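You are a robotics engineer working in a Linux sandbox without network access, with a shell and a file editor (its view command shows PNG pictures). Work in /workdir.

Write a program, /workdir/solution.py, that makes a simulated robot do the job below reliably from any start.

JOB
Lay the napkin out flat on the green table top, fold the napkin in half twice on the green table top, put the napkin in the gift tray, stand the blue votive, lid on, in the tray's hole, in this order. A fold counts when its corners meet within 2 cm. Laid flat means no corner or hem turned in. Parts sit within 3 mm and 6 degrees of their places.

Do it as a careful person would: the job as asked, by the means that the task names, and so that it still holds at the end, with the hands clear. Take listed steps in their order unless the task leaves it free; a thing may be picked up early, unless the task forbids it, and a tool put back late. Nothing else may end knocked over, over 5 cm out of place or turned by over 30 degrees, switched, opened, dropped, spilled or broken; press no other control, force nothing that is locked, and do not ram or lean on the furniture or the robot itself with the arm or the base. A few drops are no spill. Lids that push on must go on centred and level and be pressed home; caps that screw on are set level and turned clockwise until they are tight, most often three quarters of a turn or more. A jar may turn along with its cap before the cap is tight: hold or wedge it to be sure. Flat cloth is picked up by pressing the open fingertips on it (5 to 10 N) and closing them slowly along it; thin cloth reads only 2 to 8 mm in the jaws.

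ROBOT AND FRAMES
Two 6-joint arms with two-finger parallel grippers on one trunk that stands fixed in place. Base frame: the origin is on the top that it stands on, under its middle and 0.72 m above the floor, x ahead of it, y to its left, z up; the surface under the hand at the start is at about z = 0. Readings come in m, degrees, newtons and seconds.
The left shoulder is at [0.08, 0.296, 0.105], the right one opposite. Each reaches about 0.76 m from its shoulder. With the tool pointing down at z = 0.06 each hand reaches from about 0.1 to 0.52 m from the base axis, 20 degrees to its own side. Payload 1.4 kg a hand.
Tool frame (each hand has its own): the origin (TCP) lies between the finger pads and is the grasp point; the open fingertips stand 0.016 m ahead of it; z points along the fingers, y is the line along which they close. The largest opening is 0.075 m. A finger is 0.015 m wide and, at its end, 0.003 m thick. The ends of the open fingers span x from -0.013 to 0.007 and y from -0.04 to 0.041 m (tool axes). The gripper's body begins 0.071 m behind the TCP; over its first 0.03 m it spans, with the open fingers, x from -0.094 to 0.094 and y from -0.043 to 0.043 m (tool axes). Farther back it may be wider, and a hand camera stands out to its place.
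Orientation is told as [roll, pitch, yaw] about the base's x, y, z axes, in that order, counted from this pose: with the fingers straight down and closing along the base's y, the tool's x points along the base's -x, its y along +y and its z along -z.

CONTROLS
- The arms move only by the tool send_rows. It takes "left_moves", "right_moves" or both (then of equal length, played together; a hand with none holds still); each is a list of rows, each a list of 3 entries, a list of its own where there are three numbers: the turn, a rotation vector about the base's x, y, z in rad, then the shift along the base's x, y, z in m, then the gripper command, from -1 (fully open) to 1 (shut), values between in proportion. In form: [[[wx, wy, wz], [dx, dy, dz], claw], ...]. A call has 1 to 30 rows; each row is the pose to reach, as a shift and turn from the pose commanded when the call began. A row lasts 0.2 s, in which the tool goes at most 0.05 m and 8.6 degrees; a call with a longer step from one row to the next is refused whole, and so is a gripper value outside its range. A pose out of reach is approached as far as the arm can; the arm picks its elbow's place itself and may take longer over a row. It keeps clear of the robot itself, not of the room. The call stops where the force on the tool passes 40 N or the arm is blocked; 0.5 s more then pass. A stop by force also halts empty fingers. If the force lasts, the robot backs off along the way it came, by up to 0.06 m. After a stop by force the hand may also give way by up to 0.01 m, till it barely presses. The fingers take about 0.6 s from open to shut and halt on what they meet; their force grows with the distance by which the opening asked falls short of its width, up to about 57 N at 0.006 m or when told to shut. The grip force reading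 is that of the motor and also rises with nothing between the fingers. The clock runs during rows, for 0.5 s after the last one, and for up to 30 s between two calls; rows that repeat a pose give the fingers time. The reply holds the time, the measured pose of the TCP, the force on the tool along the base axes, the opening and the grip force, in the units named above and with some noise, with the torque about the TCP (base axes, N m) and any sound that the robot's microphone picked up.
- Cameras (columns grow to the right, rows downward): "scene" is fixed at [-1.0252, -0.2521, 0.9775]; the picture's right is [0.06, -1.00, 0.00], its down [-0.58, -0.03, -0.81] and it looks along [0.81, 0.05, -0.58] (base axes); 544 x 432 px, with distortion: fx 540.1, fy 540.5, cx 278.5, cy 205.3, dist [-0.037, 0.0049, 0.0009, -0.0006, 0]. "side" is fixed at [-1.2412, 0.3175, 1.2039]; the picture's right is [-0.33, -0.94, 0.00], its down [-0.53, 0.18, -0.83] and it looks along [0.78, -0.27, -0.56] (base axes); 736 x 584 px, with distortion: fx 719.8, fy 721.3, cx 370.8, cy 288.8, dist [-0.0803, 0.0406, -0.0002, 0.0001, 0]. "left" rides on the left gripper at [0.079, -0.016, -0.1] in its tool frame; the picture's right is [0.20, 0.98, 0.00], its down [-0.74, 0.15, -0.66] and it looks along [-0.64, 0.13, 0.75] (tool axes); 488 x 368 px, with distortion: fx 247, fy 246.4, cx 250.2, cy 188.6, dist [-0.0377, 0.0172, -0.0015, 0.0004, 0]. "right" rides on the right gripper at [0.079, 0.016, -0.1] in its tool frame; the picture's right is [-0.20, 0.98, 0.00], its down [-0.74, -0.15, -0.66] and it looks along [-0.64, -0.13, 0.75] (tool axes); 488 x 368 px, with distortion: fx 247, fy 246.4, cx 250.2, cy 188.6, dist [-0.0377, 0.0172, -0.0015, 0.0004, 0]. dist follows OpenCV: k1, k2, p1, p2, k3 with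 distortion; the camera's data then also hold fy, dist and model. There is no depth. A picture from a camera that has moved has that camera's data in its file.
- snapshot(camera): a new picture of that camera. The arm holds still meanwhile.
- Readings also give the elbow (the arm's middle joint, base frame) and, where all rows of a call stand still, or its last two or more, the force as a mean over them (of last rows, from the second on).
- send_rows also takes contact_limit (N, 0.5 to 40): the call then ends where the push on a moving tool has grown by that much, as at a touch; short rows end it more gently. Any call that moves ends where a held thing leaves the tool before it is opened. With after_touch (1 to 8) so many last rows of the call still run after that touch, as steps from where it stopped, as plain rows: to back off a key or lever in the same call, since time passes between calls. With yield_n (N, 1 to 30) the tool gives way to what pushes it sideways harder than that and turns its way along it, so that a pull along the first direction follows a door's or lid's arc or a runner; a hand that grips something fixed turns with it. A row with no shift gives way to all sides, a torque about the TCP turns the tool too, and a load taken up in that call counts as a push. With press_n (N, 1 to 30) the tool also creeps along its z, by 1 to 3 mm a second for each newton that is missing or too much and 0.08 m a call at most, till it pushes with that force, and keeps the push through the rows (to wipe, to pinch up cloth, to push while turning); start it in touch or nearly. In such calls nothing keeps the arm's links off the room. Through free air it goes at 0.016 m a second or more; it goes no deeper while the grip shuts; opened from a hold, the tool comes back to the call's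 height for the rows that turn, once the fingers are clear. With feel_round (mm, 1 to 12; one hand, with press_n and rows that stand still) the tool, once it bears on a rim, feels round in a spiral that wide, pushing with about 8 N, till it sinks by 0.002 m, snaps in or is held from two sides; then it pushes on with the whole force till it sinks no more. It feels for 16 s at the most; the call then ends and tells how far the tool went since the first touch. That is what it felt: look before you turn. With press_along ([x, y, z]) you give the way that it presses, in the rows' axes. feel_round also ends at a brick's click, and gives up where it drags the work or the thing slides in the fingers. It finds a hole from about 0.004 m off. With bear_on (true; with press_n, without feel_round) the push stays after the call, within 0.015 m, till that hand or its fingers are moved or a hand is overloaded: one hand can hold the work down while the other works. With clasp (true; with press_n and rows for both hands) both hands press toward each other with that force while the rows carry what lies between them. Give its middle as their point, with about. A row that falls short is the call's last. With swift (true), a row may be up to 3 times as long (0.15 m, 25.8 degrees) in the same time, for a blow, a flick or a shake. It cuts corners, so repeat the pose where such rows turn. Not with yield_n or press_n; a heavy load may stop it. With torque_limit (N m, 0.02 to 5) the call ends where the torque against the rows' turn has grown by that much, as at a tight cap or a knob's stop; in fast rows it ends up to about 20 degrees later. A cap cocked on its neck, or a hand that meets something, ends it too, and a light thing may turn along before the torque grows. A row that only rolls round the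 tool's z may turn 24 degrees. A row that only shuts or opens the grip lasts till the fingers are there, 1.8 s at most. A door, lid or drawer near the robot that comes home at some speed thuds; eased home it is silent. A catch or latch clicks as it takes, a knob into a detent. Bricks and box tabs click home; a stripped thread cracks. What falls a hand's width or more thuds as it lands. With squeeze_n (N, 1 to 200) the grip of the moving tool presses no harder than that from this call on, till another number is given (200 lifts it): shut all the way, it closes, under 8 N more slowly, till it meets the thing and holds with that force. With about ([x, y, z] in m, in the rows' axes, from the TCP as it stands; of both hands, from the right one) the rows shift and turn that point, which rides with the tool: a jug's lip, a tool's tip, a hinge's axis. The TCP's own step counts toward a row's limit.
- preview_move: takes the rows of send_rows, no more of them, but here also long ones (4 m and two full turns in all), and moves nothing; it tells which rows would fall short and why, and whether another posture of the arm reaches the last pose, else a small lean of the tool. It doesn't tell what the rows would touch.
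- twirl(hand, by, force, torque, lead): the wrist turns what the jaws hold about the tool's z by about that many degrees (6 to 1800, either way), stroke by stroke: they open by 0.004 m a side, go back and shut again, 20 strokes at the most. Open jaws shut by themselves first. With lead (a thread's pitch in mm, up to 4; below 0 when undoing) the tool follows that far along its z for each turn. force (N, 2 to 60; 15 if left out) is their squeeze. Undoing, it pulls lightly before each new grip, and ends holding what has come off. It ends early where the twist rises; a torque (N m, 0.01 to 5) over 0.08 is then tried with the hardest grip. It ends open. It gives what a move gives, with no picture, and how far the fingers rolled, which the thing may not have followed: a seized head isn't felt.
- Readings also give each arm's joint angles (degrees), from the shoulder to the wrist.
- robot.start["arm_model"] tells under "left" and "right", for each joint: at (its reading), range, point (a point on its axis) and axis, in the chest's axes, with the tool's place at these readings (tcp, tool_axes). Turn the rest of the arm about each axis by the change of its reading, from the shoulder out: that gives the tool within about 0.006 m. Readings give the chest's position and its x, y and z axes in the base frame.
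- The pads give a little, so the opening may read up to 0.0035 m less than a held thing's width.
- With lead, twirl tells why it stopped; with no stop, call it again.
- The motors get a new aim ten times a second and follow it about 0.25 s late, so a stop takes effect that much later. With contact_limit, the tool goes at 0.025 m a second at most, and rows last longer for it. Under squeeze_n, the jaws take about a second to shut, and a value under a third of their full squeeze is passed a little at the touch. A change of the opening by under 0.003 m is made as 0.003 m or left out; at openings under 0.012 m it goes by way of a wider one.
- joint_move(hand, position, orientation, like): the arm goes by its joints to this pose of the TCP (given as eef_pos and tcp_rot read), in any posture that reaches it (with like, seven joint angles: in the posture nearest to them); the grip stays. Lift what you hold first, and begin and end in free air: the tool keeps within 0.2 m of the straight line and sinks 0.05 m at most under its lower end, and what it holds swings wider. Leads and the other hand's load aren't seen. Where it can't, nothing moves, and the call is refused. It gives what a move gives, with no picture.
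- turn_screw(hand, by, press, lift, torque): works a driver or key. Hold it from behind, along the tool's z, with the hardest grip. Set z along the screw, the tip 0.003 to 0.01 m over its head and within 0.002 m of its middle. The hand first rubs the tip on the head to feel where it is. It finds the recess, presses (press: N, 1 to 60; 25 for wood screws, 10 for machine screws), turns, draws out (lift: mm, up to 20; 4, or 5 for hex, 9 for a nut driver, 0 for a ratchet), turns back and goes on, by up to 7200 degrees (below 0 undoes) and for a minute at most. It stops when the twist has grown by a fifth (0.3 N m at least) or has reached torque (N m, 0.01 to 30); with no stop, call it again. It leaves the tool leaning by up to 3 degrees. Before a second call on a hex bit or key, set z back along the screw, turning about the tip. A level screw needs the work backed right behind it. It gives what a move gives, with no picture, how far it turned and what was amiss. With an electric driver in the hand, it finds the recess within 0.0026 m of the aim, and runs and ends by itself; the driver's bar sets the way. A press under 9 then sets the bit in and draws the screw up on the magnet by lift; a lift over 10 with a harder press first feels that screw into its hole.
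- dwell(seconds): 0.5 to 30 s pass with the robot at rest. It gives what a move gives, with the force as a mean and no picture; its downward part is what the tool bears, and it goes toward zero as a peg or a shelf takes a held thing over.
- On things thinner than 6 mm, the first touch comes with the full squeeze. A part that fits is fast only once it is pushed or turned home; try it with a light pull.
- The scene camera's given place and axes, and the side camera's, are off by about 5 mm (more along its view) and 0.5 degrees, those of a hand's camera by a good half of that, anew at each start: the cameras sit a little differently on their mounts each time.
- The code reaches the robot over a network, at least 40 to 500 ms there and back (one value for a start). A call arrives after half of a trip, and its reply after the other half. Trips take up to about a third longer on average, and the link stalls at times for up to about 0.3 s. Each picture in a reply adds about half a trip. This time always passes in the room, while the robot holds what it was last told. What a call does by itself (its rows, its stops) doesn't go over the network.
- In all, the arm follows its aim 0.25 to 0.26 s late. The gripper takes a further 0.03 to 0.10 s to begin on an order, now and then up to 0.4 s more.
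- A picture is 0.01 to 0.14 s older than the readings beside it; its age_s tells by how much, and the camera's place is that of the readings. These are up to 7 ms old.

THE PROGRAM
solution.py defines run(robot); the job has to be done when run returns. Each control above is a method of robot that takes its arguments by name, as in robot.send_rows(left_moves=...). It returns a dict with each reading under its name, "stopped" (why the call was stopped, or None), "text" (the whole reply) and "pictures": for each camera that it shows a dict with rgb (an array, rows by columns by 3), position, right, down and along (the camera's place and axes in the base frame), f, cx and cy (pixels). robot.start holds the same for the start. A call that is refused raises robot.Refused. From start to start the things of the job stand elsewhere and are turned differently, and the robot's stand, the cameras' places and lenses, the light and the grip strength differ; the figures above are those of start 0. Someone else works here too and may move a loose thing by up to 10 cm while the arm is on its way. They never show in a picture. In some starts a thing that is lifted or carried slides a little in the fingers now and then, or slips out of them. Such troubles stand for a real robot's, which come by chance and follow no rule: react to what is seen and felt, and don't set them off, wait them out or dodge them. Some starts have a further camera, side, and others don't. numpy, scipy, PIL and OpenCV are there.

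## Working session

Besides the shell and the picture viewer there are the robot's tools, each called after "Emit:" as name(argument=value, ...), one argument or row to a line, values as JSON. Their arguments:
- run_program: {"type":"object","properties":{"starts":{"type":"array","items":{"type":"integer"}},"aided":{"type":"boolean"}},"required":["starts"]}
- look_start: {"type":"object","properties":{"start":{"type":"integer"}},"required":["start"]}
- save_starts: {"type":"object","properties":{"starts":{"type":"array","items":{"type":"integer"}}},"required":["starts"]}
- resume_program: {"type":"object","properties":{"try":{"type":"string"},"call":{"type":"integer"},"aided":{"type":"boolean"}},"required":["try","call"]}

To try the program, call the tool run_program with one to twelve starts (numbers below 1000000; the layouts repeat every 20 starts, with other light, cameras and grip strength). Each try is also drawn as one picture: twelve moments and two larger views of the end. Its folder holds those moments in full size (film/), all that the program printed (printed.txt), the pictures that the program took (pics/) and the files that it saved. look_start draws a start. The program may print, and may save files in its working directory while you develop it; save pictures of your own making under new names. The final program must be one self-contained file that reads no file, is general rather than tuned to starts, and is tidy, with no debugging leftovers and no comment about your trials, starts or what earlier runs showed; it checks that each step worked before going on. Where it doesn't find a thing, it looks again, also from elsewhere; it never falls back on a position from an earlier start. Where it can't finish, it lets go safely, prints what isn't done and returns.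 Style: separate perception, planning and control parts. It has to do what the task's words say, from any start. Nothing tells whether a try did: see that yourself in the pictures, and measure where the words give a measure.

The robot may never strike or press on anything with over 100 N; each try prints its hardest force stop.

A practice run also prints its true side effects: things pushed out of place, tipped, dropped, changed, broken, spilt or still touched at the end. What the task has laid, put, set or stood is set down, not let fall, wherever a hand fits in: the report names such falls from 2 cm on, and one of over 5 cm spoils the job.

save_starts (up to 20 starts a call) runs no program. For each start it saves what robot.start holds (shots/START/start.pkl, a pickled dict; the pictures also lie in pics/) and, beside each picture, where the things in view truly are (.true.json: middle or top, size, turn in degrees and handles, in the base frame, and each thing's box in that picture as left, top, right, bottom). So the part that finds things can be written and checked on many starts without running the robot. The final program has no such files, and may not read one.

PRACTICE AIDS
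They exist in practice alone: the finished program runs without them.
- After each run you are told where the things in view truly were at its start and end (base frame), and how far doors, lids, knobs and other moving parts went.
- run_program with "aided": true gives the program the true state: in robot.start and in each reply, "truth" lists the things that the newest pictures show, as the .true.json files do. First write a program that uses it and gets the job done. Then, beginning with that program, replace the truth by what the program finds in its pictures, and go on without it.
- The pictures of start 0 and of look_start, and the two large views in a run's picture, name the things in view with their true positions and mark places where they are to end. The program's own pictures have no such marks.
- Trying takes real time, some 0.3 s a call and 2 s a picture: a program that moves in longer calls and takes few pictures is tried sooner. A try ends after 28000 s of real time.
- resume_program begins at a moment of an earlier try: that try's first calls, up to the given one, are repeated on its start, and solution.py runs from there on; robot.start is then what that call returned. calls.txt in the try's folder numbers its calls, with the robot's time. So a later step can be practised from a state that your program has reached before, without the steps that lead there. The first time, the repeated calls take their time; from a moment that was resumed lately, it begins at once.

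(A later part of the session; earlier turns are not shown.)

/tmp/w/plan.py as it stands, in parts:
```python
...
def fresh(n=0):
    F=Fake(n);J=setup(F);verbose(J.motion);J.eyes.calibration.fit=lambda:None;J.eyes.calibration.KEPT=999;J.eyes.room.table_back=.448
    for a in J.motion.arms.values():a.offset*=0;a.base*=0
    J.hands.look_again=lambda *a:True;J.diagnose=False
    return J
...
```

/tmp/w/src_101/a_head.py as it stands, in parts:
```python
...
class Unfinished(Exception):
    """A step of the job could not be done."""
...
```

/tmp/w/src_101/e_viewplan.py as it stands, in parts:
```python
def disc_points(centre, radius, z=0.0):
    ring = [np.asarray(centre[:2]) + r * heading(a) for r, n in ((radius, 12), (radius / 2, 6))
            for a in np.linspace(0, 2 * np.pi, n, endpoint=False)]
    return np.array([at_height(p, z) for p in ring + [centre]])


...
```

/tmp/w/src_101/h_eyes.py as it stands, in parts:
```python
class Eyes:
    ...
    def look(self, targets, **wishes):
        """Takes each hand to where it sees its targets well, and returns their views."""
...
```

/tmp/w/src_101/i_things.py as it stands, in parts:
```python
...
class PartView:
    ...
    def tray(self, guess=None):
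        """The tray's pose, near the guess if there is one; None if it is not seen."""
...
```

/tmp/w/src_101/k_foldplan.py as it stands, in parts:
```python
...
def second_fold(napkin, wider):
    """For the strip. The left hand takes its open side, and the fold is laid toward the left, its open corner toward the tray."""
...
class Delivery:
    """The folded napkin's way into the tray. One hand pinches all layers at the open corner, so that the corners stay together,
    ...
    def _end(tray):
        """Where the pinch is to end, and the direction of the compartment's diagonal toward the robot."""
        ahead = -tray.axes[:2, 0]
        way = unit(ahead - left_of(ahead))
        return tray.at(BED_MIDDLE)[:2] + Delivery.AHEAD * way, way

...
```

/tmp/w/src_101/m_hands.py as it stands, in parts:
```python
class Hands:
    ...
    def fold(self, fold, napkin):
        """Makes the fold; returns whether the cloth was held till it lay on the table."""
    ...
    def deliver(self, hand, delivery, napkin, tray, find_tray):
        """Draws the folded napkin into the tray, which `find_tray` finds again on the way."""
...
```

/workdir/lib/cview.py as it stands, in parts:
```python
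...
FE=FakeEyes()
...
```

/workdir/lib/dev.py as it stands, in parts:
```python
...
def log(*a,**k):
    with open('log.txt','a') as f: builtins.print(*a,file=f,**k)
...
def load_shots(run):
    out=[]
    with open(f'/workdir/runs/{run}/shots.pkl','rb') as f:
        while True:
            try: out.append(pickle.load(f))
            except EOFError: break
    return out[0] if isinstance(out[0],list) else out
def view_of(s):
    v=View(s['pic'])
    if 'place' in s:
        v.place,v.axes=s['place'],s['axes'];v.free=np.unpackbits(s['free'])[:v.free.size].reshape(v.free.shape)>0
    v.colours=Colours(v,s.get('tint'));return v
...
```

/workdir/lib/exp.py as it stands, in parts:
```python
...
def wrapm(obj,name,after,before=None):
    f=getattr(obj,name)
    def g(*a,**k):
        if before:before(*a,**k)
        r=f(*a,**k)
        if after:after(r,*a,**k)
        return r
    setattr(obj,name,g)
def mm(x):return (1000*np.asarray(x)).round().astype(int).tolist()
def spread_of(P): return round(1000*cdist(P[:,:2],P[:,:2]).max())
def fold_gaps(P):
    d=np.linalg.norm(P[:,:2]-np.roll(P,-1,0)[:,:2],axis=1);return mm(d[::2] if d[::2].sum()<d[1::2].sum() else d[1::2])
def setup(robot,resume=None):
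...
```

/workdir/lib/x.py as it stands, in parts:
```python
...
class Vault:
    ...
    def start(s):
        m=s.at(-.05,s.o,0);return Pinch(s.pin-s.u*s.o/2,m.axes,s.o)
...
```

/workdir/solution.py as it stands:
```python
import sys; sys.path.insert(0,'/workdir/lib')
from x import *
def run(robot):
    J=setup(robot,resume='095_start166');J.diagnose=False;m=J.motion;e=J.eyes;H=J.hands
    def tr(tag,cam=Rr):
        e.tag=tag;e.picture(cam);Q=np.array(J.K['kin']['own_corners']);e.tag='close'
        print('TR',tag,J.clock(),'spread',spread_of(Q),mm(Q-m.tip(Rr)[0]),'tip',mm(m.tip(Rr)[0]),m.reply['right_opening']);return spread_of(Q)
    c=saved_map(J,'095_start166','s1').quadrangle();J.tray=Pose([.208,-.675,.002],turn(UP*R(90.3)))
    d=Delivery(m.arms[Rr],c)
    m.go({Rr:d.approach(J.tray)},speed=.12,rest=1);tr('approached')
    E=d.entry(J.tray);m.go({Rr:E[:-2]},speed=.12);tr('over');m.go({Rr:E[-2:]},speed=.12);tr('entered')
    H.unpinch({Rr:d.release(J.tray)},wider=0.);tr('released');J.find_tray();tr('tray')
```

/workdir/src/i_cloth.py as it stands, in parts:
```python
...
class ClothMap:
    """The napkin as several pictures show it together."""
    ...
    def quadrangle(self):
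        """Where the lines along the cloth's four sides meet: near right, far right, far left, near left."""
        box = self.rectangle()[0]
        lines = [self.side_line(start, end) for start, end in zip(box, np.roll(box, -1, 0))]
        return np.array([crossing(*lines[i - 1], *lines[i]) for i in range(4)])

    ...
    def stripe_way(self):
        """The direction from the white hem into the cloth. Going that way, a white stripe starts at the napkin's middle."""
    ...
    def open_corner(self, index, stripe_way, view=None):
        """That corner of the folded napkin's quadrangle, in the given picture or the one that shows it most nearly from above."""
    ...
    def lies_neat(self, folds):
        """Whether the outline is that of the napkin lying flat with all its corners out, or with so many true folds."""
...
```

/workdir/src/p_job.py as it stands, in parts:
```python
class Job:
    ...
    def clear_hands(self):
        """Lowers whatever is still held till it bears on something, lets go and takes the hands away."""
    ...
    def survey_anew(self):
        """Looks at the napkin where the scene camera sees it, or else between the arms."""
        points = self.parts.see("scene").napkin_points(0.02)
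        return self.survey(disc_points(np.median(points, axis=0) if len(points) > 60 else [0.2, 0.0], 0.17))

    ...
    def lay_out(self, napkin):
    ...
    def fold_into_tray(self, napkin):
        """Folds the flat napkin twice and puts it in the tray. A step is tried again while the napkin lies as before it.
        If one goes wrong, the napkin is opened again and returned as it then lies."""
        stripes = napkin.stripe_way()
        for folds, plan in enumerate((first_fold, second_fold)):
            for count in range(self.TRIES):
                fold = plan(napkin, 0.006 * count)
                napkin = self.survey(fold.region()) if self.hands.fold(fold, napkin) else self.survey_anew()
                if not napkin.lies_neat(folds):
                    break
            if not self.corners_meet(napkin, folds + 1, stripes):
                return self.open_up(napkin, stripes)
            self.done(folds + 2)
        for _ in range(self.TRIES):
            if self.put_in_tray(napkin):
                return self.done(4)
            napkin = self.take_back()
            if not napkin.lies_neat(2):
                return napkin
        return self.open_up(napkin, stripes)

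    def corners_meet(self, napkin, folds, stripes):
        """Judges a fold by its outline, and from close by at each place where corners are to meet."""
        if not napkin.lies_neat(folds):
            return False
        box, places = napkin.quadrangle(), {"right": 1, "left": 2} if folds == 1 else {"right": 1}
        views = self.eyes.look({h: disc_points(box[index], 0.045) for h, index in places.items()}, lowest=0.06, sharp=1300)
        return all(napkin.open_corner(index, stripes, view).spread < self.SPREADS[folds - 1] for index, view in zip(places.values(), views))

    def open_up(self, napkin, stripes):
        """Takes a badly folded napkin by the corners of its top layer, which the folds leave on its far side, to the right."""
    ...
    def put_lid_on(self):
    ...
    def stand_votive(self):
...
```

```bash
cd /workdir; cat lib/x.py | sed -n 1,30p; cat src/h_eyes.py; cat src/e_viewplan.py
```

```text
"""helpers for single experiments"""
from exp import *
def nap(e,cam='scene'):
    e.picture(cam);T=e.nap();P=np.array(T['own_corners']);log('TRUTH',e.tag,e.motion.reply['clock'],T['lies_open'],(1000*P).round().astype(int).tolist());return P
def drag(J,strokes,force=3,yaws=None):
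    m,H=J.motion,J.hands
    for h,(a,b) in strokes.items():
        p=at_height(a,.05);arm=m.arms[h];ax=arm.easy_axes(p,arm.facing(p) if yaws is None else yaws[h])
        q,_=arm.follow(p+UP*.04,ax,arm.reach(p,ax[None])[0][0],m.balls(OTHER[h]));m.travel({h:q},0.0,floor=.06)
    m.go({h:Move(at_height(a,.014)) for h,(a,b) in strokes.items()},speed=.12)
    H.touch_down({h:a for h,(a,b) in strokes.items()})
    H.press({h:[Move(at_height(b,m.aim(h)[0][2]))] for h,(a,b) in strokes.items()},force)
    for h in strokes:say(m,h,'dragged')
    m.go({h:Move(m.aim(h)[0]+UP*.06) for h in strokes},speed=.12)
def view(J,tag,h,c,r):
    J.eyes.tag=tag;J.eyes.look({h:disc_points(c,r)});T=J.eyes.nap();P=np.array(T['own_corners']);log('TRUTH',tag,J.motion.reply['clock'],T['lies_open'],(1000*P).round().astype(int).tolist());return P
def grip_at(J,h,hold,yaw):
    g=Grips(J.motion.arms[h],hold,np.array([yaw]),None);return g.q[0]
def corner_hold(P,i,margin=.01):
    inw=unit(unit(P[(i+1)%4]-P[i])+unit(P[(i-1)%4]-P[i]));return Hold(P[i],bearing(inw),0,margin)
def shot(J,tag,*hs):
    J.eyes.tag=tag
    for h in hs:J.eyes.picture(h)
    T=J.eyes.nap();P=np.array(T['own_corners']);log('TRUTH',tag,J.motion.reply['clock'],T['lies_open'],(1000*P).round().astype(int).tolist());J.eyes.tag='close';return P
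def post(J,h,p,ax):
    q,ok=J.motion.arms[h].reach(at_height(p,.004),ax[None]);assert ok[0],(h,p);return q[0]
def iron(J,h,corner,inw,yaw,depth=.05,force=3):
    m,H=J.motion,J.hands;a=corner+depth*heading(inw);ax=tool_axes(yaw);q=post(J,h,a,ax)
    above,_=m.arms[h].follow(at_height(a,.08),ax,q,m.balls(OTHER[h]));m.travel({h:above},0.0,floor=.07)
    m.go({h:Move(at_height(a,.012),ax)},speed=.12);H.touch_down({h:a});z=m.aim(h)[0][2]
class Eyes:
    """Takes pictures and hands them on with true camera poses, colours and the robot masked out."""

    def __init__(self, motion, start):
        self.motion = motion
        self.tints = {}
        self.scene = self._prepare("scene", start["pictures"]["scene"])
        extent = table_extent(self.scene, self.scene.colours)
        self.room = Room(extent[1] - 0.02, [arm.chain.foot for arm in motion.arms.values()])
        self.cameras = {}
        for hand, arm in motion.arms.items():
            arm.room = self.room
            self.cameras[hand] = HandCamera(View(start["pictures"][hand]), *arm.chain.pose(motion.read_joints(hand)))
        self.calibration = Calibration(motion.arms, self.cameras, extent)
        for hand in HANDS:
            self._prepare(hand, start["pictures"][hand])

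    def _prepare(self, camera, picture):
        view, motion = View(picture), self.motion
        if camera in HANDS:
            opening = float(motion.reading(camera, "opening"))
            view.free = self.cameras[camera].free_pixels(opening)
        view.colours = Colours(view, self.tints[camera]) if camera in self.tints else Colours(view, self.tints.get("scene"), 0.25)
        self.tints[camera] = view.colours.tint
        if camera in HANDS:
            q = self.calibration.joints_of(camera, motion.read_joints(camera), view)
            self.calibration.add_picture(camera, q, opening, view, view.colours)
            if len(self.calibration.sightings) > 2:
                self.room.table_back = self.calibration.extent[1]
        for hand, arm in motion.arms.items():
            seen = arm.chain.ball_link < (3 if hand == camera else 6)
            view.cover_balls(arm.chain.state(motion.joints(hand), arm.base)[4][seen], arm.chain.ball_radius[seen])
        return view

    def picture(self, camera):
        return self._prepare(camera, self.motion.robot.snapshot(camera=camera)["pictures"][camera])

    def look(self, targets, **wishes):
        """Takes each hand to where it sees its targets well, and returns their views."""
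        motion = self.motion
        postures = {h: motion.aimed_joints(h) for h in HANDS}
        for hand, points in targets.items():
            neighbour = motion.arms[OTHER[hand]].balls(postures[OTHER[hand]])
            postures[hand] = best_lookout(motion.arms[hand], self.cameras[hand], points, motion.joints(hand), neighbour, **wishes)
        motion.travel({h: postures[h] for h in targets}, FULL_OPENING)
        return [self.picture(h) for h in targets]

    def open_table(self, points, eye):
        """Which points lie on the table, and are not hidden from `eye` by the mast or the arms' feet."""
        x, y = points[..., 0], points[..., 1]
        x0, x1, y0, y1 = self.calibration.extent
        free = (x > x0 + 0.005) & (x < x1 - 0.005) & (y > y0 + 0.005) & (y < y1 - 0.005)
        for arm in self.motion.arms.values():
            free &= (np.abs(x - arm.chain.foot[0]) > 0.039) | (np.abs(y - arm.chain.foot[1]) > 0.104)
        for z in (0.0, 0.02, 0.04):
            shadow = eye[:2] * z / (z - eye[2])
            free &= np.hypot(x - shadow[0], y - shadow[1]) > (Room.MAST_FOOT_RADIUS + 0.003) * eye[2] / (eye[2] - z)
        return free
def disc_points(centre, radius, z=0.0):
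    ring = [np.asarray(centre[:2]) + r * heading(a) for r, n in ((radius, 12), (radius / 2, 6))
            for a in np.linspace(0, 2 * np.pi, n, endpoint=False)]
    return np.array([at_height(p, z) for p in ring + [centre]])


def best_lookout(arm, camera, targets, q_now, neighbour, lowest=0.10, sharp=900.0):
    """Joint angles from which the hand's camera sees most of `targets`, large and from above.
    `neighbour` holds the other arm's balls, which may also block the sight;
    `sharp` is the resolution in pixels a metre beyond which nothing is gained."""
    chain, view = arm.chain, camera.model
    free = camera.free_pixels(FULL_OPENING, margin=9).astype(np.uint8)
    free[[0, -1]], free[:, [0, -1]] = 0, 0
    room = cv2.distanceTransform(free, cv2.DIST_L2, 3) - cv2.distanceTransform(1 - free, cv2.DIST_L2, 3)
    mount_place, mount_axes = camera.mount()

    def worth(q):
        position, axes = chain.pose(q)
        position = position + arm.base
        place = position + axes @ mount_place
        sight = targets - place[:, None]
        pixels = view.pixels(sight @ axes @ mount_axes.T)
        index = np.clip(np.rint(pixels).astype(int), 0, view.size - 1)
        inside = room[index[..., 1], index[..., 0]] - np.abs(pixels - index).sum(-1)
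        distance = np.linalg.norm(sight, axis=2)
        steep = np.clip(-sight[..., 2] / distance, 0, 1)
        quality = np.minimum(view.lens[0, 0] * steep / distance / sharp, 1.0) ** 0.6 * steep
        reach = np.einsum("nbk,ntk->nbt", neighbour - place[:, None], sight / distance[..., None])
        aside = np.sum((neighbour - place[:, None]) ** 2, -1)[..., None] - reach ** 2
        blocked = np.any((aside < chain.ball_radius[:, None] ** 2) & (reach > 0) & (reach < distance[:, None]), axis=1)
        value = np.mean(quality * ~blocked * np.clip(inside / 14, 0, 1) + 0.001 * np.minimum(inside, 0).clip(-200), 1)
        low = np.minimum((position + axes @ TIP)[:, 2] - 0.04 * np.abs(axes[:, 2, 1]), place[:, 2] - 0.03)
        tight = np.maximum.reduce([0.015 - arm.clearance(q, neighbour), lowest - low,
                                   0.1 * (axes[:, 2, 2] + 0.45), np.zeros(len(q))])
        return value - 20 * tight - 0.02 * np.abs(q - q_now).max(1)

    random = np.random.default_rng(0)
    low, high = arm.limits()
    low, high = low + 0.03, high - 0.03
    middle = arm.guess(targets.mean(0)) + np.radians([0, -10, -15, 0, 0, 0])
    pool = np.clip(middle + random.normal(size=(2500, 6)) * np.radians([30, 25, 25, 20, 25, 70]), low, high)
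    for spread in (14, 9, 6, 4, 2.5, 1.5):
        best = pool[np.argsort(-np.concatenate([worth(part) for part in np.array_split(pool, 1 + len(pool) // 500)]))[:16]]
        scatter = random.normal(size=(480, 6)) * np.radians(spread) * [0.7, 0.7, 0.7, 1, 1, 2]
        pool = np.vstack([best, np.clip(np.repeat(best, 30, 0) + scatter, low, high)])
    return pool[np.argmax(worth(pool))]
```

```bash
cd /workdir; cat src/k_flatplan.py
```

```text
class Lay:
    """A way to lay the cloth down: the held edge runs along y through `point`, with that share of it on the first
    hold's side, and the rest trails from it away from the robot (`trail` 1) or toward it (-1). In a lay that is
    `turned`, the cloth doubles back under the held edge, so that its other end lies near the robot, underside up."""

    def __init__(self, point, share, trail, worth=1.0, turned=False):
        self.point, self.share, self.trail, self.worth, self.turned = np.array(point), share, trail, worth, turned
        self.line, self.hands = -trail * np.pi / 2, HANDS[::trail]

    def places(self, width):
        return [self.point + (s - self.share) * width * heading(self.line) for s in (0, 1)]


NEAR_LAY, FAR_LAY = Lay([0.064, 0.0], 0.5, 1), Lay([0.34, 0.0], 0.5, -1, 0.6)       # between the mast and the sill
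HEAP_LAY = Lay([0.315, 0.0], 0.5, -1, 0.6)
CORNER_LAYS = Lay([0.064, 0.138], 0, 1), Lay([0.064, -0.138], 1, 1)       # the side at the held corner stays in reach
TURNED_LAY = Lay([0.197, 0.0], 0.5, 1, turned=True)


class Gather:
    """Draws a corner away from the wall, where no hand can stand upright on it: the fingers ruck up the cloth
    behind the corner, the nearer one standing still."""

    FROM, STROKE = 0.335, 0.055

    def __init__(self, hold, arms):
        corner = hold.corner
        way = min((*corner.sides, corner.inward), key=lambda direction: direction[0])
        found = easiest_pinch(arms, Across(corner.point + 0.07 * way + 0.022 * corner.inward, bearing(way), FULL_OPENING))
        self.hand, self.start = found or (None, None)
        self.shift = self.STROKE * way

    def __bool__(self):
        return self.hand is not None

    def moves(self, start):
        """From where the hand has touched down."""
        way = at_height(unit(self.start.gather), 0.0)
        return [Move(start + way * stroke / 2, opening=FULL_OPENING - stroke) for stroke in np.linspace(0, self.STROKE, 5)[1:]]


class Spread:
    """Two holds on one edge, the cloth lying to the left of the way from the first to the second. They are at most
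    `widest` apart on the cloth, and `whole` if they are surely the edge's ends. `promise` tells what spreading them will do."""

    def __init__(self, holds, widest, promise, lays, whole=False):
        self.holds, self.widest, self.promise, self.lays, self.whole = holds, widest, promise, lays, whole
        self.carry = self.lay = self.gathers = None

    def repeats(self, pair):
        return cdist([hold.point for hold in self.holds], pair).min(1).max() < 0.05

    def plan(self, arms, may_gather=True):
        """Chooses how to lay the cloth down and how to hold it; returns the worth of that."""
        self.gathers = [Gather(hold, arms) if may_gather and hold.corner and hold.point[0] > Gather.FROM else None for hold in self.holds]
        holds = [hold.shifted(gather.shift) if gather else hold for hold, gather in zip(self.holds, self.gathers)]
        line, best = bearing(self.holds[1].point - self.holds[0].point), 0.0
        for lay in self.lays:
            swing = wrap(lay.line - line)
            if abs(swing) < np.radians(115) and lay.worth > best:
                goals = [hold.moved(place, swing + wrap(line + back - hold.line))
                         for hold, place, back in zip(holds, lay.places(self.widest), (0.0, np.pi))]
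                carry = Carry(arms, {h: hold.clear_of(arms[h]) for h, hold in zip(lay.hands, holds)}, dict(zip(lay.hands, goals)))
                worth = lay.worth / (1 + 0.02 * carry.cost + (carry.cost / 8) ** 3)
                if worth > best:
                    best, self.carry, self.lay = worth, carry, lay
        return self.promise * best * (0.85 if any(self.gathers) else 1.0)

    def after_gathers(self, napkin, arms):
        """The same spread with its corners where they have got to; None if it cannot be made."""
        holds, corners = [], [corner for corner in napkin.corners() if corner.score > 0.15]
        for side, (hold, gather) in enumerate(zip(self.holds, self.gathers)):
            hold = hold.shifted(gather.shift) if gather else hold
            near = [c for c in corners if np.linalg.norm(c.point - hold.point) < (0.06 if gather else 0.03)]
            holds.append(Hold.at_corner(near[0], side) if near and self.holds[side].corner else hold)
        spread = Spread(holds, self.widest, self.promise, self.lays, self.whole)
        return spread if spread.plan(arms, may_gather=False) else None

    def region(self):
        """Points all over where the cloth will lie."""
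        first, second = self.lay.places(min(self.widest, SIDE) + 0.04)
        back, ahead = (-0.13, 0.11) if self.lay.turned else (0.0, self.lay.trail * SIDE)
        return np.array([at_height(first + (second - first) * a + [back + (ahead - back) * b, 0.0], 0.0)
                         for a in np.linspace(0, 1, 5) for b in np.linspace(0, 1, 5) if a in (0, 1) or b in (0, 0.5, 1)])


class Hang:
    """The way of the two hands that hold a spread, from their `aims` on the table up and down again."""

    FARTHEST = 0.38        # hanging cloth stays in front of the sill
    SWEEP = 0.018          # the hands land moving toward each other, so that the corners beside them trail outward

    def __init__(self, spread, arms, aims):
        self.arms, self.carry, self.trail = arms, spread.carry, np.array([spread.lay.trail, 0.0])
        self.points, self.yaws = {h: aims[h][0] for h in HANDS}, {h: yaw_of(aims[h][1]) for h in HANDS}
        left, right = (self.carry.lay[h].place + self.carry.lay[h].gather for h in HANDS)
        self.taken, self.laid, self.end = (self.points["left"] - self.points["right"])[:2], left - right, (left + right) / 2
        self.widest = np.linalg.norm(self.laid) + 0.028
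        self.gap = min(np.linalg.norm(self.taken), self.widest)
        self.top = 0.31 if spread.whole else 0.33       # a corner may hang lower than a side is long
        self.over, self.turned = np.array([0.21, self.end[1]]), spread.lay.turned

    def stage(self, centre, z, gap=None, done=1.0):
        """The hands that share of the way through their turn; one that would be too far swings round the other."""
        gap = gap or self.gap
        across = gap * heading(bearing(self.taken) + done * wrap(bearing(self.laid) - bearing(self.taken)))
        places = {h: centre + SIGN[h] * across / 2 for h in HANDS}
        near, far = sorted(HANDS, key=lambda h: places[h][0])
        places[near][0] = np.clip(places[near][0], 0.07, self.FARTHEST)
        ahead = min(abs(across[0]), self.FARTHEST - places[near][0])
        places[far] = places[near] + [ahead, SIGN[far] * np.sign(across[1]) * np.sqrt(gap ** 2 - ahead ** 2)]
        back = wrap(bearing(places["left"] - places["right"]) - bearing(across))
        return {h: Move.easy(self.arms[h], at_height(places[h], z), self.yaws[h] + done * self.carry.turns[h] + back) for h in HANDS}

    def lift(self):
        middle = (self.points["left"] + self.points["right"])[:2] / 2
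        return [{h: Move(self.points[h] + UP * 0.04) for h in HANDS}, self.stage((2 * middle + self.over) / 3, 0.15, done=0.35),
                self.stage((middle + 2 * self.over) / 3, 0.24, done=0.7), self.stage(self.over, self.top)]

    def stretched(self):
        return self.stage(self.over, self.top, self.widest)

    def shake(self):
        return [self.stage(self.over + [x, 0.0], self.top + z) for x, z in [(0.04, 0.02), (-0.04, 0.0)] * 3]

    def ready(self):
        return self.stage(np.array([0.228 if self.trail[0] > 0 else 0.07, self.end[1]]), self.top)

    def lay(self):
        """Stages and speeds. Toward the wall the hem is tossed out under the sill, so that it is drawn back taut."""
        if self.turned:
            way = [(0.096, self.top, 0.34), (0.096, self.top - 0.005, 0.17), (0.101, 0.09 + self.top / 2, 0.4), (0.315, 0.085, 0.17)]
        elif self.trail[0] > 0:
            way = [(0.36, self.top, 0.34), (0.36, self.top - 0.005, 0.17), (0.355, 0.09 + self.top / 2, 0.4)]
        else:
            way = [(0.036, self.top - 0.025, 0.1), (0.08, self.top - 0.06, 0.17)]
        way.append((self.end[0] + 0.044 * self.trail[0], 0.035, 0.17))
        stages = [(self.stage(np.array([x, self.end[1]]), z), speed) for x, z, speed in way]
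        for run, z, sweep in ((0.02, 0.022, 0.0), (0.004, 0.012, 0.55 * self.SWEEP), (0.0, 0.008, self.SWEEP)):
            centre, half = self.end + run * self.trail, (self.gap / 2 - sweep) * unit(self.laid)
            stages.append(({h: Move(tip_over(centre + SIGN[h] * half, z, p.axes), p.axes) for h, p in self.carry.lay.items()}, 0.17))
        return stages

    def releases(self):
        """The pinches to undo at the end, which also takes back the sweep."""
        return {h: Pinch(p.place, p.axes, p.opening, p.gather - 0.75 * SIGN[h] * self.SWEEP * unit(self.laid))
                for h, p in self.carry.lay.items()}


def hold_at_end(napkin, point, line):
    """A hold where the outline comes to an end, be that a corner or not."""
    points = napkin.points[:, :2]
    return Hold(point, bearing(points[np.linalg.norm(points - point, axis=1) < 0.05].mean(0) - point), line, care=1.0)


def outermost(napkin, direction, line):
    """A hold at the end of the cloth that lies farthest in that direction."""
    return hold_at_end(napkin, napkin.points[np.argmax(napkin.points[:, :2] @ heading(direction)), :2], line)


def soundness(*corners):
    """From 0 to 1: how safely the corners can be held. A pinch on a flawed corner creases it further."""
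    return np.prod([np.interp(corner.score, [0.1, 0.6], [0.4, 1.0]) for corner in corners])


def edge_spread(corners, lay):
    """The spread by the two corners at the ends of an edge."""
    return Spread([Hold.at_corner(corner, side) for side, corner in enumerate(corners)], SIDE, soundness(*corners), [lay], True)


def top_hold(corner, side):
    """A hold on only the top layer at an open corner: narrow, and well away from the edges of the layers under it."""
    return Hold(corner.top + 0.008 * corner.sides[1 - side], bearing(corner.sides.sum(0)), bearing(corner.sides[side]), 2.5, 0.011, opening=0.033)


def turning_spreads(napkin, tried):
    """For an open napkin that has been laid by its near edge and has its far end tucked under, which no hanging undoes.
    Turned over, that end can be wiped out and taken."""
    if napkin.squarish:
        spread = edge_spread(napkin.square_corners()[::-3], TURNED_LAY)
        if any(map(spread.repeats, tried)):
            spread.promise *= 7.5
            yield spread


def corner_spreads(napkin, corners):
    """Spreads by two corners that may be neighbours: they lay the napkin out."""
    for a, b in itertools.permutations(corners, 2):
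        apart, line = np.linalg.norm(b.point - a.point), bearing(b.point - a.point)
        holds = Hold.at_corner(a, 0), Hold.at_corner(b, 1)
        askew = max(abs(wrap(holds[0].line - line)), abs(wrap(holds[1].line - line - np.pi)))
        if not 0.22 < apart < SIDE + 0.02 or askew > np.radians(55):
            continue
        off = np.linalg.norm(napkin.edge_from(a, 0) - b.point, axis=1)
        length = max(np.argmin(off) * TopView.CELL, apart) if off.min(initial=1.0) < 0.01 else max(apart, SIDE - 0.03)
        agree = napkin.squarish or (a.hemmed_side, b.hemmed_side) == ((0, 1) if a.hem == b.hem else (1, 0))
        promise = soundness(a, b) * np.interp(SIDE - length, [0.0, 0.035, 0.09], [1.7, 1.1, 0.6])
        promise *= (1.0 if agree else 0.7) * napkin.edge_likeness(a.point, b.point) / (1 + 0.3 * askew)
        yield Spread(holds, SIDE, promise, [NEAR_LAY] if napkin.nearly_flat else [NEAR_LAY, FAR_LAY], agree and length > SIDE - 0.03)


def side_spreads(napkin, corners):
    """Spreads by a corner and the far end of one of its edges: they bare the edge on its other side."""
    for corner, side in itertools.product(corners, (0, 1)):
        edge, sense = napkin.edge_from(corner, side), 1 - 2 * side
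        end = max(edge, key=lambda point: point @ heading(bearing(corner.sides[side]) + 0.1 * sense), default=corner.point)
        apart, line = np.linalg.norm(end - corner.point), bearing(end - corner.point)
        bend = sense * wrap(line - bearing(corner.sides[side]))
        if apart > 0.21 and np.radians(-20) < bend < np.radians(36):
            holds = Hold.at_corner(corner, side), hold_at_end(napkin, end, line + np.pi)
            promise = corner.score ** 0.6 * np.interp(apart, [0.21, 0.28], [0.6, 0.9]) * (1 - (bend / np.radians(55)) ** 2)
            promise *= napkin.edge_likeness(*(corner.point, end)[::sense]) * (0.6 if napkin.squarish else 1.0)
            yield Spread(holds[::sense], SIDE + 0.005, promise, [CORNER_LAYS[side], FAR_LAY])


def blind_spreads(napkin):
    """Spreads by the two ends of a heap: a corner then hangs lowest, and comes to lie open toward the robot."""
    for line in np.radians([90, 70, 110, 50, 130, 30, 150]):
        holds = outermost(napkin, line + np.pi, line), outermost(napkin, line, line + np.pi)
        apart = np.linalg.norm(holds[1].point - holds[0].point)
        if apart > 0.19:
            promise = (0.4 + 0.5 * min(apart, SIDE)) * np.interp(napkin.area / SIDE ** 2, [0.4, 0.7], [1.0, 0.5])
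            yield Spread(holds, SIDE + 0.05, promise, [HEAP_LAY])


def best_spread(napkin, arms, tried):
    """The most promising spread that the arms can make, or None. The pairs of points in `tried` have been of little use."""
    heaped = napkin.area < 0.31 * SIDE ** 2
    corners = [c for c in (napkin.square_corners() if napkin.squarish else napkin.corners()) if c.score > (0.9 if heaped else 0.08 if napkin.squarish else 0.15)][:6]
    spreads = [*turning_spreads(napkin, tried), *corner_spreads(napkin, corners), *side_spreads(napkin, corners), *blind_spreads(napkin)]
    for spread in spreads:
        spread.promise *= 0.3 ** sum(spread.repeats(pair) for pair in tried)
    best, best_worth = None, 0.08
    for spread in sorted(spreads, key=lambda s: -s.promise):
        if spread.promise > best_worth:
            worth = spread.plan(arms)
            if worth > best_worth:
                best, best_worth = spread, worth
    return best


def best_streak(napkin, arms, tried, directions=YAWS[::3]):
    """The hand and the pinch for picking the cloth up by its end in one of the directions, or None."""
    options = []
    for direction, (hand, arm) in itertools.product(directions, arms.items()):
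        hold = outermost(napkin, direction, direction + np.pi)
        grips = Grips(arm, hold)
        if len(grips.q):
            stale = sum(cdist([hold.point], pair).min() < 0.05 for pair in tried)
            outlying = np.linalg.norm(hold.point - napkin.points[:, :2].mean(0))
            options.append((0.2 * grips.costs[0] + stale - 5 * outlying, hand, hold.pinch(grips.axes[0])))
    return min(options, key=lambda option: option[0])[1:] if options else None


class Wipe:
    """Smooths a corner that stands up or is turned over. One finger pins the cloth, while the other skims outward
    over it and then presses the corner down."""

    LEAST, TILT = 0.012, np.radians(5)

    def __init__(self, flaw, arms):
        begin = np.clip(2 * flaw.depth + 0.014, 0.04, 0.068)        # of the outer finger, from the vertex
        self.stroke = min(begin - 0.008, FULL_OPENING - self.LEAST)
        hold = Across(flaw.vertex + (begin - self.stroke) * flaw.inward, bearing(flaw.inward), self.LEAST + self.stroke)
        self.hand, end = easiest_pinch(arms, hold) or (None, None)
        if self.hand:
            self.inward = at_height(unit(end.gather), 0.0)
            self.start = Pinch(end.place + self.stroke / 2 * self.inward[:2], end.axes, self.LEAST)

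    def moves(self, start, axes):
        """From where the hand has touched down."""
        moves = []
        for share, tilt in [(share, self.TILT) for share in np.linspace(0.0, 1.0, 6)] + [(1.0, 0.0)] * 3:
            opening = self.LEAST + self.stroke * share
            point = start - self.inward * self.stroke / 2 * share + UP * tilt * opening / 2
            moves.append(Move(point, turn(tilt * np.cross(UP, self.inward)) @ axes, opening))
        return moves
```

```bash
cd /workdir; cat > /tmp/w/driverA.py <<'EOF'
import sys; sys.path.insert(0,'/workdir/lib')
from x import *
import traceback, dev
def run(robot):
    J=setup(robot);J.diagnose=False;Job.PATIENCE=800;e=J.eyes;m=J.motion;fails=[0]
    hard=int(abs(robot.start['right_eef_pos'][1])*1e4)%3>0;log('HARD',hard)
    def stuck(r,*a,**k):
        fails[0]=fails[0]+1 if r else 0
        if fails[0]>5:raise Unfinished('stuck')
    wrapm(m,'travel',stuck)
    sf=dev.second_fold
    def second(n,w):
        f=sf(n,w)
        if hard:f.pinches['left'].press=15
        return f
    dev.second_fold=second
    def meet(napkin,folds,stripes):
        neat=napkin.lies_neat(folds);T=J.K['kin'];Q=np.array(T['own_corners']);got=[]
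        if neat:
            e.tag=f'cc{folds}'
            box,places=napkin.quadrangle(),{"right":1,"left":2} if folds==1 else {"right":1}
            views=e.look({h:disc_points(box[i],.045) for h,i in places.items()},lowest=.06,sharp=1300);e.tag='close'
            got=[napkin.open_corner(i,stripes,v).spread for i,v in zip(places.values(),views)]
        ok=neat and max(got)<Job.SPREADS[folds-1];late=m.reply['clock']>480
        log('MEET',folds,J.clock(),'neat',neat,'seen',mm(got),'true',fold_gaps(Q) if folds==1 else spread_of(Q),'z',mm(Q[:,2]),'ok',ok)
        return ok or (neat and (late or max(got)<.021))
    J.corners_meet=meet
    def intray(r,*a):
        if r:
            e.tag='intray';e.look({'right':disc_points(Delivery._end(J.tray)[0],.045,.005)},lowest=.06,sharp=1300);e.tag='close'
            pickle.dump(J.tray,open('tray.pkl','wb'))
    wrapm(J,'put_in_tray',intray)
    try:
        try:
            napkin=J.survey_anew()
            while napkin: napkin=J.fold_into_tray(J.lay_out(napkin))
        except Unfinished as x: log('UNFINISHED',x);fails[0]=0;J.clear_hands()
        except Exception: log(traceback.format_exc());J.clear_hands()
        J.put_lid_on();J.stand_votive()
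    except Unfinished as x: log('UNFINISHED',x)
    except Exception: log(traceback.format_exc())
    fails[0]=-9;J.clear_hands();log('END',J.steps_done,J.clock())
EOF
cp /tmp/w/driverA.py solution.py; cp -r src /tmp/w/src_102; cat lib/fake.py | head -50
```

```text
"""kinematic stand-in for the robot: checks rows and returns saved pictures"""
from dev import *
class Fake:
    class Refused(Exception):pass
    def __init__(s,n=0):
        s.start=pickle.load(open(f'/workdir/shots/{n}/start.pkl','rb'));s.m=Motion(s,MODEL);s.r=slim(s.start);s.q={h:s.m.read_joints(h) for h in HANDS};s.worst=1
        s.cams={h:HandCamera(View(s.start['pictures'][h]),*s.m.arms[h].chain.pose(s.q[h])) for h in HANDS}
        for a in s.m.arms.values():a.room=Room(3,[])if 0 else Room(3,[np.array([5,5.])])
    def send_rows(s,left_moves=None,right_moves=None,**o):
        for h,rows in(('left',left_moves),('right',right_moves)):
            if not rows:continue
            a=s.m.arms[h];p0,r0=a.chain.pose(s.q[h]);pp,pr=p0,r0;assert len(rows)<=30
            for w,d,c in rows:
                p,r=p0+d,turn(w)@r0;k=3 if o.get('swift') else 1;assert np.linalg.norm(p-pp)<.05*k and np.linalg.norm(turn_vector(r@pr.T))<R(8.6)*k;pp,pr=p,r
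                for _ in range(8):
                    pos,ax,pts,sp,_b=a.chain.state(s.q[h]);J=np.vstack([np.cross(sp,pos-pts).T,sp.T]);s.q[h]=s.q[h]+np.linalg.lstsq(J,np.r_[p-pos,turn_vector(r@ax.T)],rcond=1e-3)[0]
                if 'contact_limit' in o and a.tip(s.q[h])[0][2]<.003:break
            s.r[h+'_eef_pos']=list(a.chain.pose(s.q[h])[0]);s.r[h+'_joint angles']=list(np.insert(np.degrees(s.q[h]),2,0));s.r[h+'_opening']=max((1-c)/2*.075,.0015)
        s.r['clock']=round(s.r['clock']+.2*len(left_moves or right_moves)+.7,1);s.r['text']='';s.r['stopped']='touch' if 'contact_limit' in o else None
        return dict(s.r)
    def snapshot(s,camera):
        p=dict(s.start['pictures'][camera])
        if camera in HANDS:
            pos,ax=s.m.arms[camera].chain.pose(s.q[camera]);c=s.cams[camera];p['position']=pos+ax@c.place;p['right'],p['down'],p['along']=c.axes@ax.T
            v=View(p);u=np.dstack(np.meshgrid(np.arange(488.),np.arange(368.)));P=v.on_level(u.reshape(-1,2)).reshape(368,488,3)
            img=np.zeros((368,488,3),np.uint8)+np.uint8([150,140,135]);img[(P[...,0]>-.052)&(P[...,0]<.446)&(P[...,1]>-1.005)&(P[...,1]<.366)]=[140,158,138]
            cen,ang=s.napkin;Q=(P[...,:2]-cen)@np.array([heading(ang),heading(ang+np.pi/2)]).T+.15;ins=np.all((Q>0)&(Q<.3),-1)
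            img[ins]=[200,105,80];img[ins&(Q[...,0]%.0375<.0094)]=[225,205,190];p['rgb']=cv2.GaussianBlur(img,(0,0),.8)
        return dict(pictures={camera:p})
    napkin=(np.array([.207,0]),.0)
def verbose(m):
    old=m.go
    def go(goals,speed=.18,least_rows=1,**o):
        P,miss=m.plan(goals,speed,least_rows)
        if miss>.004:
            print('MISS',round(miss,3))
            for i in range(0,len(next(iter(P.values()))) if miss>.012 else 0,3):
                print('  ',*[f"{h[0]} {m.arms[h].tip(P[h][i][0])[0]} {np.degrees(P[h][i][0]).round()} {m.arms[h].clearance(P[h][i][0],m.arms[OTHER[h]].balls(P[OTHER[h]][i][0]) if OTHER[h] in P else m.balls(OTHER[h])):.3f}" for h in P])
        return old(goals,speed,least_rows,**o)
    m.go=go
```

```bash
cd /workdir; cat /tmp/w/plan.py; python -m pyflakes --version 2>&1 | head -1; cat /tmp/w/t1.py | head -30; grep -n "def saved_map" -A14 lib/x.py
```

```text
"""plans on saved surveys, played on the kinematic fake"""
import sys;sys.path.insert(0,'/workdir/lib')
import os;os.chdir('/tmp/w')
from x import *
from fake import *
from cview import FE
def fresh(n=0):
    F=Fake(n);J=setup(F);verbose(J.motion);J.eyes.calibration.fit=lambda:None;J.eyes.calibration.KEPT=999;J.eyes.room.table_back=.448
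    for a in J.motion.arms.values():a.offset*=0;a.base*=0
    J.hands.look_again=lambda *a:True;J.diagnose=False
    return J
def maps(run):
    S=load_shots(run);tags=[]
    for s in S:
        if s['tag'] not in tags and s['tag'][:1]=='s' and s['tag'][1:].isdigit():tags.append(s['tag'])
    for t in tags:
        M=ClothMap([.2,0],.4,FE.open_table)
        for s in S:
            if s['tag']==t and s['cam']!='scene':M.add(view_of(s))
        yield t,M
if __name__=='__main__':
    open('log.txt','w')
    for run in sys.argv[1:]:
        for t,M in maps(run):
            J=fresh();t0=time.time();sp=best_spread(M,J.motion.arms,[]);log('==',run,t,'area %.2f'%(M.area/SIDE**2),'plan %.1fs'%(time.time()-t0))
            if sp:J.hands.spread(sp,M)
            else:log('none')
    print(''.join(l for l in open('log.txt') if 'OK' not in l))
python3.13: No module named pyflakes
import sys;sys.path.insert(0,'/tmp/w')
from plan import *
open('log.txt','w');J=fresh();arms=J.motion.arms
for run,tag in (('094_start182','s5'),('094_start182','s6'),('094_start182','s7'),('094_start183','s6'),('094_start183','s7'),('094_start183','s8'),('094_start184','s2'),('094_start184','s9'),('094_start181','s19'),('094_start175','s21')):
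    M=ClothMap([.2,0],(.26,.38),FE.open_table)
    for s in load_shots(run):
        if s['tag']==tag and s['cam']!='scene':M.add(view_of(s))
    a=M.area/SIDE**2
    if tag=='s5':st=M.stripe_way();print(st)
    if .4<a<.66:
        holds=[top_hold(M.open_corner(1+side,st),side) for side in(0,1)];sp=Spread(holds,SIDE,1.,[FAR_LAY],True);w=sp.plan(arms)
        print(run,tag,'top',round(w,2),sp.carry and [(mm(p.place),round(np.degrees(np.arcsin(p.axes[2,0]))),round(np.degrees(yaw_of(p.axes)))) for p in sp.carry.take.values()])
    if a<.4:print(run,tag,'streak',easiest_pinch(arms,top_hold(M.open_corner(1,st),0))[1].place);continue
    sp=best_spread(M,arms,[NEAR_LAY.places(SIDE)]);print(run,tag,'%.2f'%a,sp and (sp.lay.trail+sp.lay.turned,round(sp.promise,2),round(sp.carry.cost,1),[(mm(p.place),round(np.degrees(np.arcsin(p.axes[2,0])))) for p in sp.carry.take.values()]))
g=Grips(arms['left'],Hold([.28,.153],R(-135),R(-90),2.5,.009));print([(round(np.degrees(np.arcsin(a[2,0]))),round(np.degrees(yaw_of(a))),round(c,2)) for a,c in list(zip(g.axes,g.costs))[:12]])
118:def saved_map(J,run,tag):
119-    M=ClothMap([.2,0],.4,J.eyes.open_table)
120-    for s in load_shots(run):
121-        if s['tag']==tag and s['cam']!='scene':M.add(view_of(s))
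122-    return M
123-def truth(J,tag,cam='scene'):
124-    J.eyes.tag=tag;J.eyes.picture(cam);T=J.eyes.nap();P=np.array(T['own_corners']);J.eyes.tag='close'
125-    log('  TRUTH',tag,J.clock(),T['lies_open'],mm(P),mm(np.linalg.norm(P-np.roll(P,-1,0),axis=1)),'tips',mm(J.motion.tip(L)[0]),mm(J.motion.tip(Rr)[0]));return P
126-def comb_steps(J,c,M,tag):
127-    m,H,h=J.motion,J.hands,c.hand
128-    log('COMB',h,mm(c.flaw.vertex),mm(c.flaw.depth),'ear',mm(c.ear));H.park(OTHER[h])
129-    if not H.pinch({h:c.pinch},None,tries=2):return
130-    truth(J,tag+'p',h)
131-    for i,mv in enumerate(c.sweep(m.aim(h)[0])):m.go({h:mv},speed=.05);truth(J,tag+'s%d'%i,h)
132-    H.press({h:c.wipe(m.aim(h)[0])},H.RELEASE_PRESS,speed=.07);truth(J,tag+'w',h)
```

```bash
cd /workdir; cat > /tmp/w/smoke.py <<'EOF'
import sys;sys.path.insert(0,'/tmp/w')
from plan import *
import traceback
open('log.txt','w')
def mp(run,tag):
    M=ClothMap([.2,0],(.26,.38),FE.open_table)
    for s in load_shots(run):
        if s['tag']==tag and s['cam']!='scene':M.add(view_of(s))
    return M
flat,strip,sq=mp('094_start182','s5'),mp('094_start182','s6'),mp('094_start182','s7')
print([round(M.area/SIDE**2,2) for M in(flat,strip,sq)]);st=flat.stripe_way()
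for name,f in (('meet1',lambda J:J.corners_meet(strip,1,st)),('meet2',lambda J:J.corners_meet(sq,2,st)),('open1',lambda J:J.open_up(strip,st)),('open2',lambda J:J.open_up(sq,st)),('fold2',lambda J:J.hands.fold(second_fold(strip,0),None)),
   ('deliver',lambda J:J.hands.deliver('right',Delivery(J.motion.arms['right'],sq.quadrangle()),None,T,lambda:T))):
    J=fresh();J.survey=lambda r:flat;J.survey_anew=lambda:flat;J.K['kin']=None
    if name=='deliver':T=J.parts.see('scene').tray();print(T.place)
    try:print(name,f(J))
    except Exception:traceback.print_exc()
EOF
timeout 500 python /tmp/w/smoke.py 2>&1 | tail -40; cat /tmp/w/log.txt | cut -c1-200 | head -40
```

```text
[np.float64(0.99), np.float64(0.51), np.float64(0.28)]
meet1 False
meet2 False
open1 <dev.ClothMap object at 0x7f3729771a90>
open2 <dev.ClothMap object at 0x7f3729771a90>
fold2 True
[ 0.222 -0.694 -0.   ]
deliver True
SPREAD pp promise 1.00 whole 1 trail -1 cost 2.60 [[276, -155], [274, 150]] askew [15, -15]
   down l miss [0.0, -0.0, 0.0] lead [0, 0] tilt 0.0
   down r miss [0.0, 0.0, 0.0] lead [0, 0] tilt -0.0
   pinch l t9 #4 [259, 123] lean -8 yaw -14 tip [262, 114, 7] 0.0015 tilt -0.0 OK
   pinch r t9 #4 [260, -128] lean -8 yaw 16 tip [263, -119, 7] 0.0015 tilt 0.0 OK
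   stretch True [0, 254, 0] [-1.3, 0.4, -1.0] [-1.3, 0.4, -1.5]
STREAK right
   down r miss [0.0, 0.0, 0.0] lead [0, 0] tilt -0.0
   pinch r t11 #5 [250, -95] lean -8 yaw -6 tip [256, -87, 7] 0.0015 tilt 0.0 OK
 streak done True t19 #7
FOLD t0 #0
   down l miss [0.0, -0.0, 0.0] lead [0, 0] tilt 0.0
   pinch l t12 #5 [258, -1] lean -4 yaw 0 tip [261, -1, 6] 0.0015 tilt 0.0 OK
   down r miss [-0.0, -0.0, 0.0] lead [0, 0] tilt -0.3
   pinch r t23 #10 [146, -1] lean 0 yaw -180 tip [146, -1, 6] 0.0015 tilt -0.3 OK
 fold done True t32 #14
DELIVER t0 #1
   down r miss [0.0, 0.0, 0.0] lead [0, 0] tilt -0.0
   pinch r t9 #5 [228, -78] lean 0 yaw 38 tip [251, -107, 6] 0.0015 tilt -0.0 OK
 deliver done True t24 #8
```

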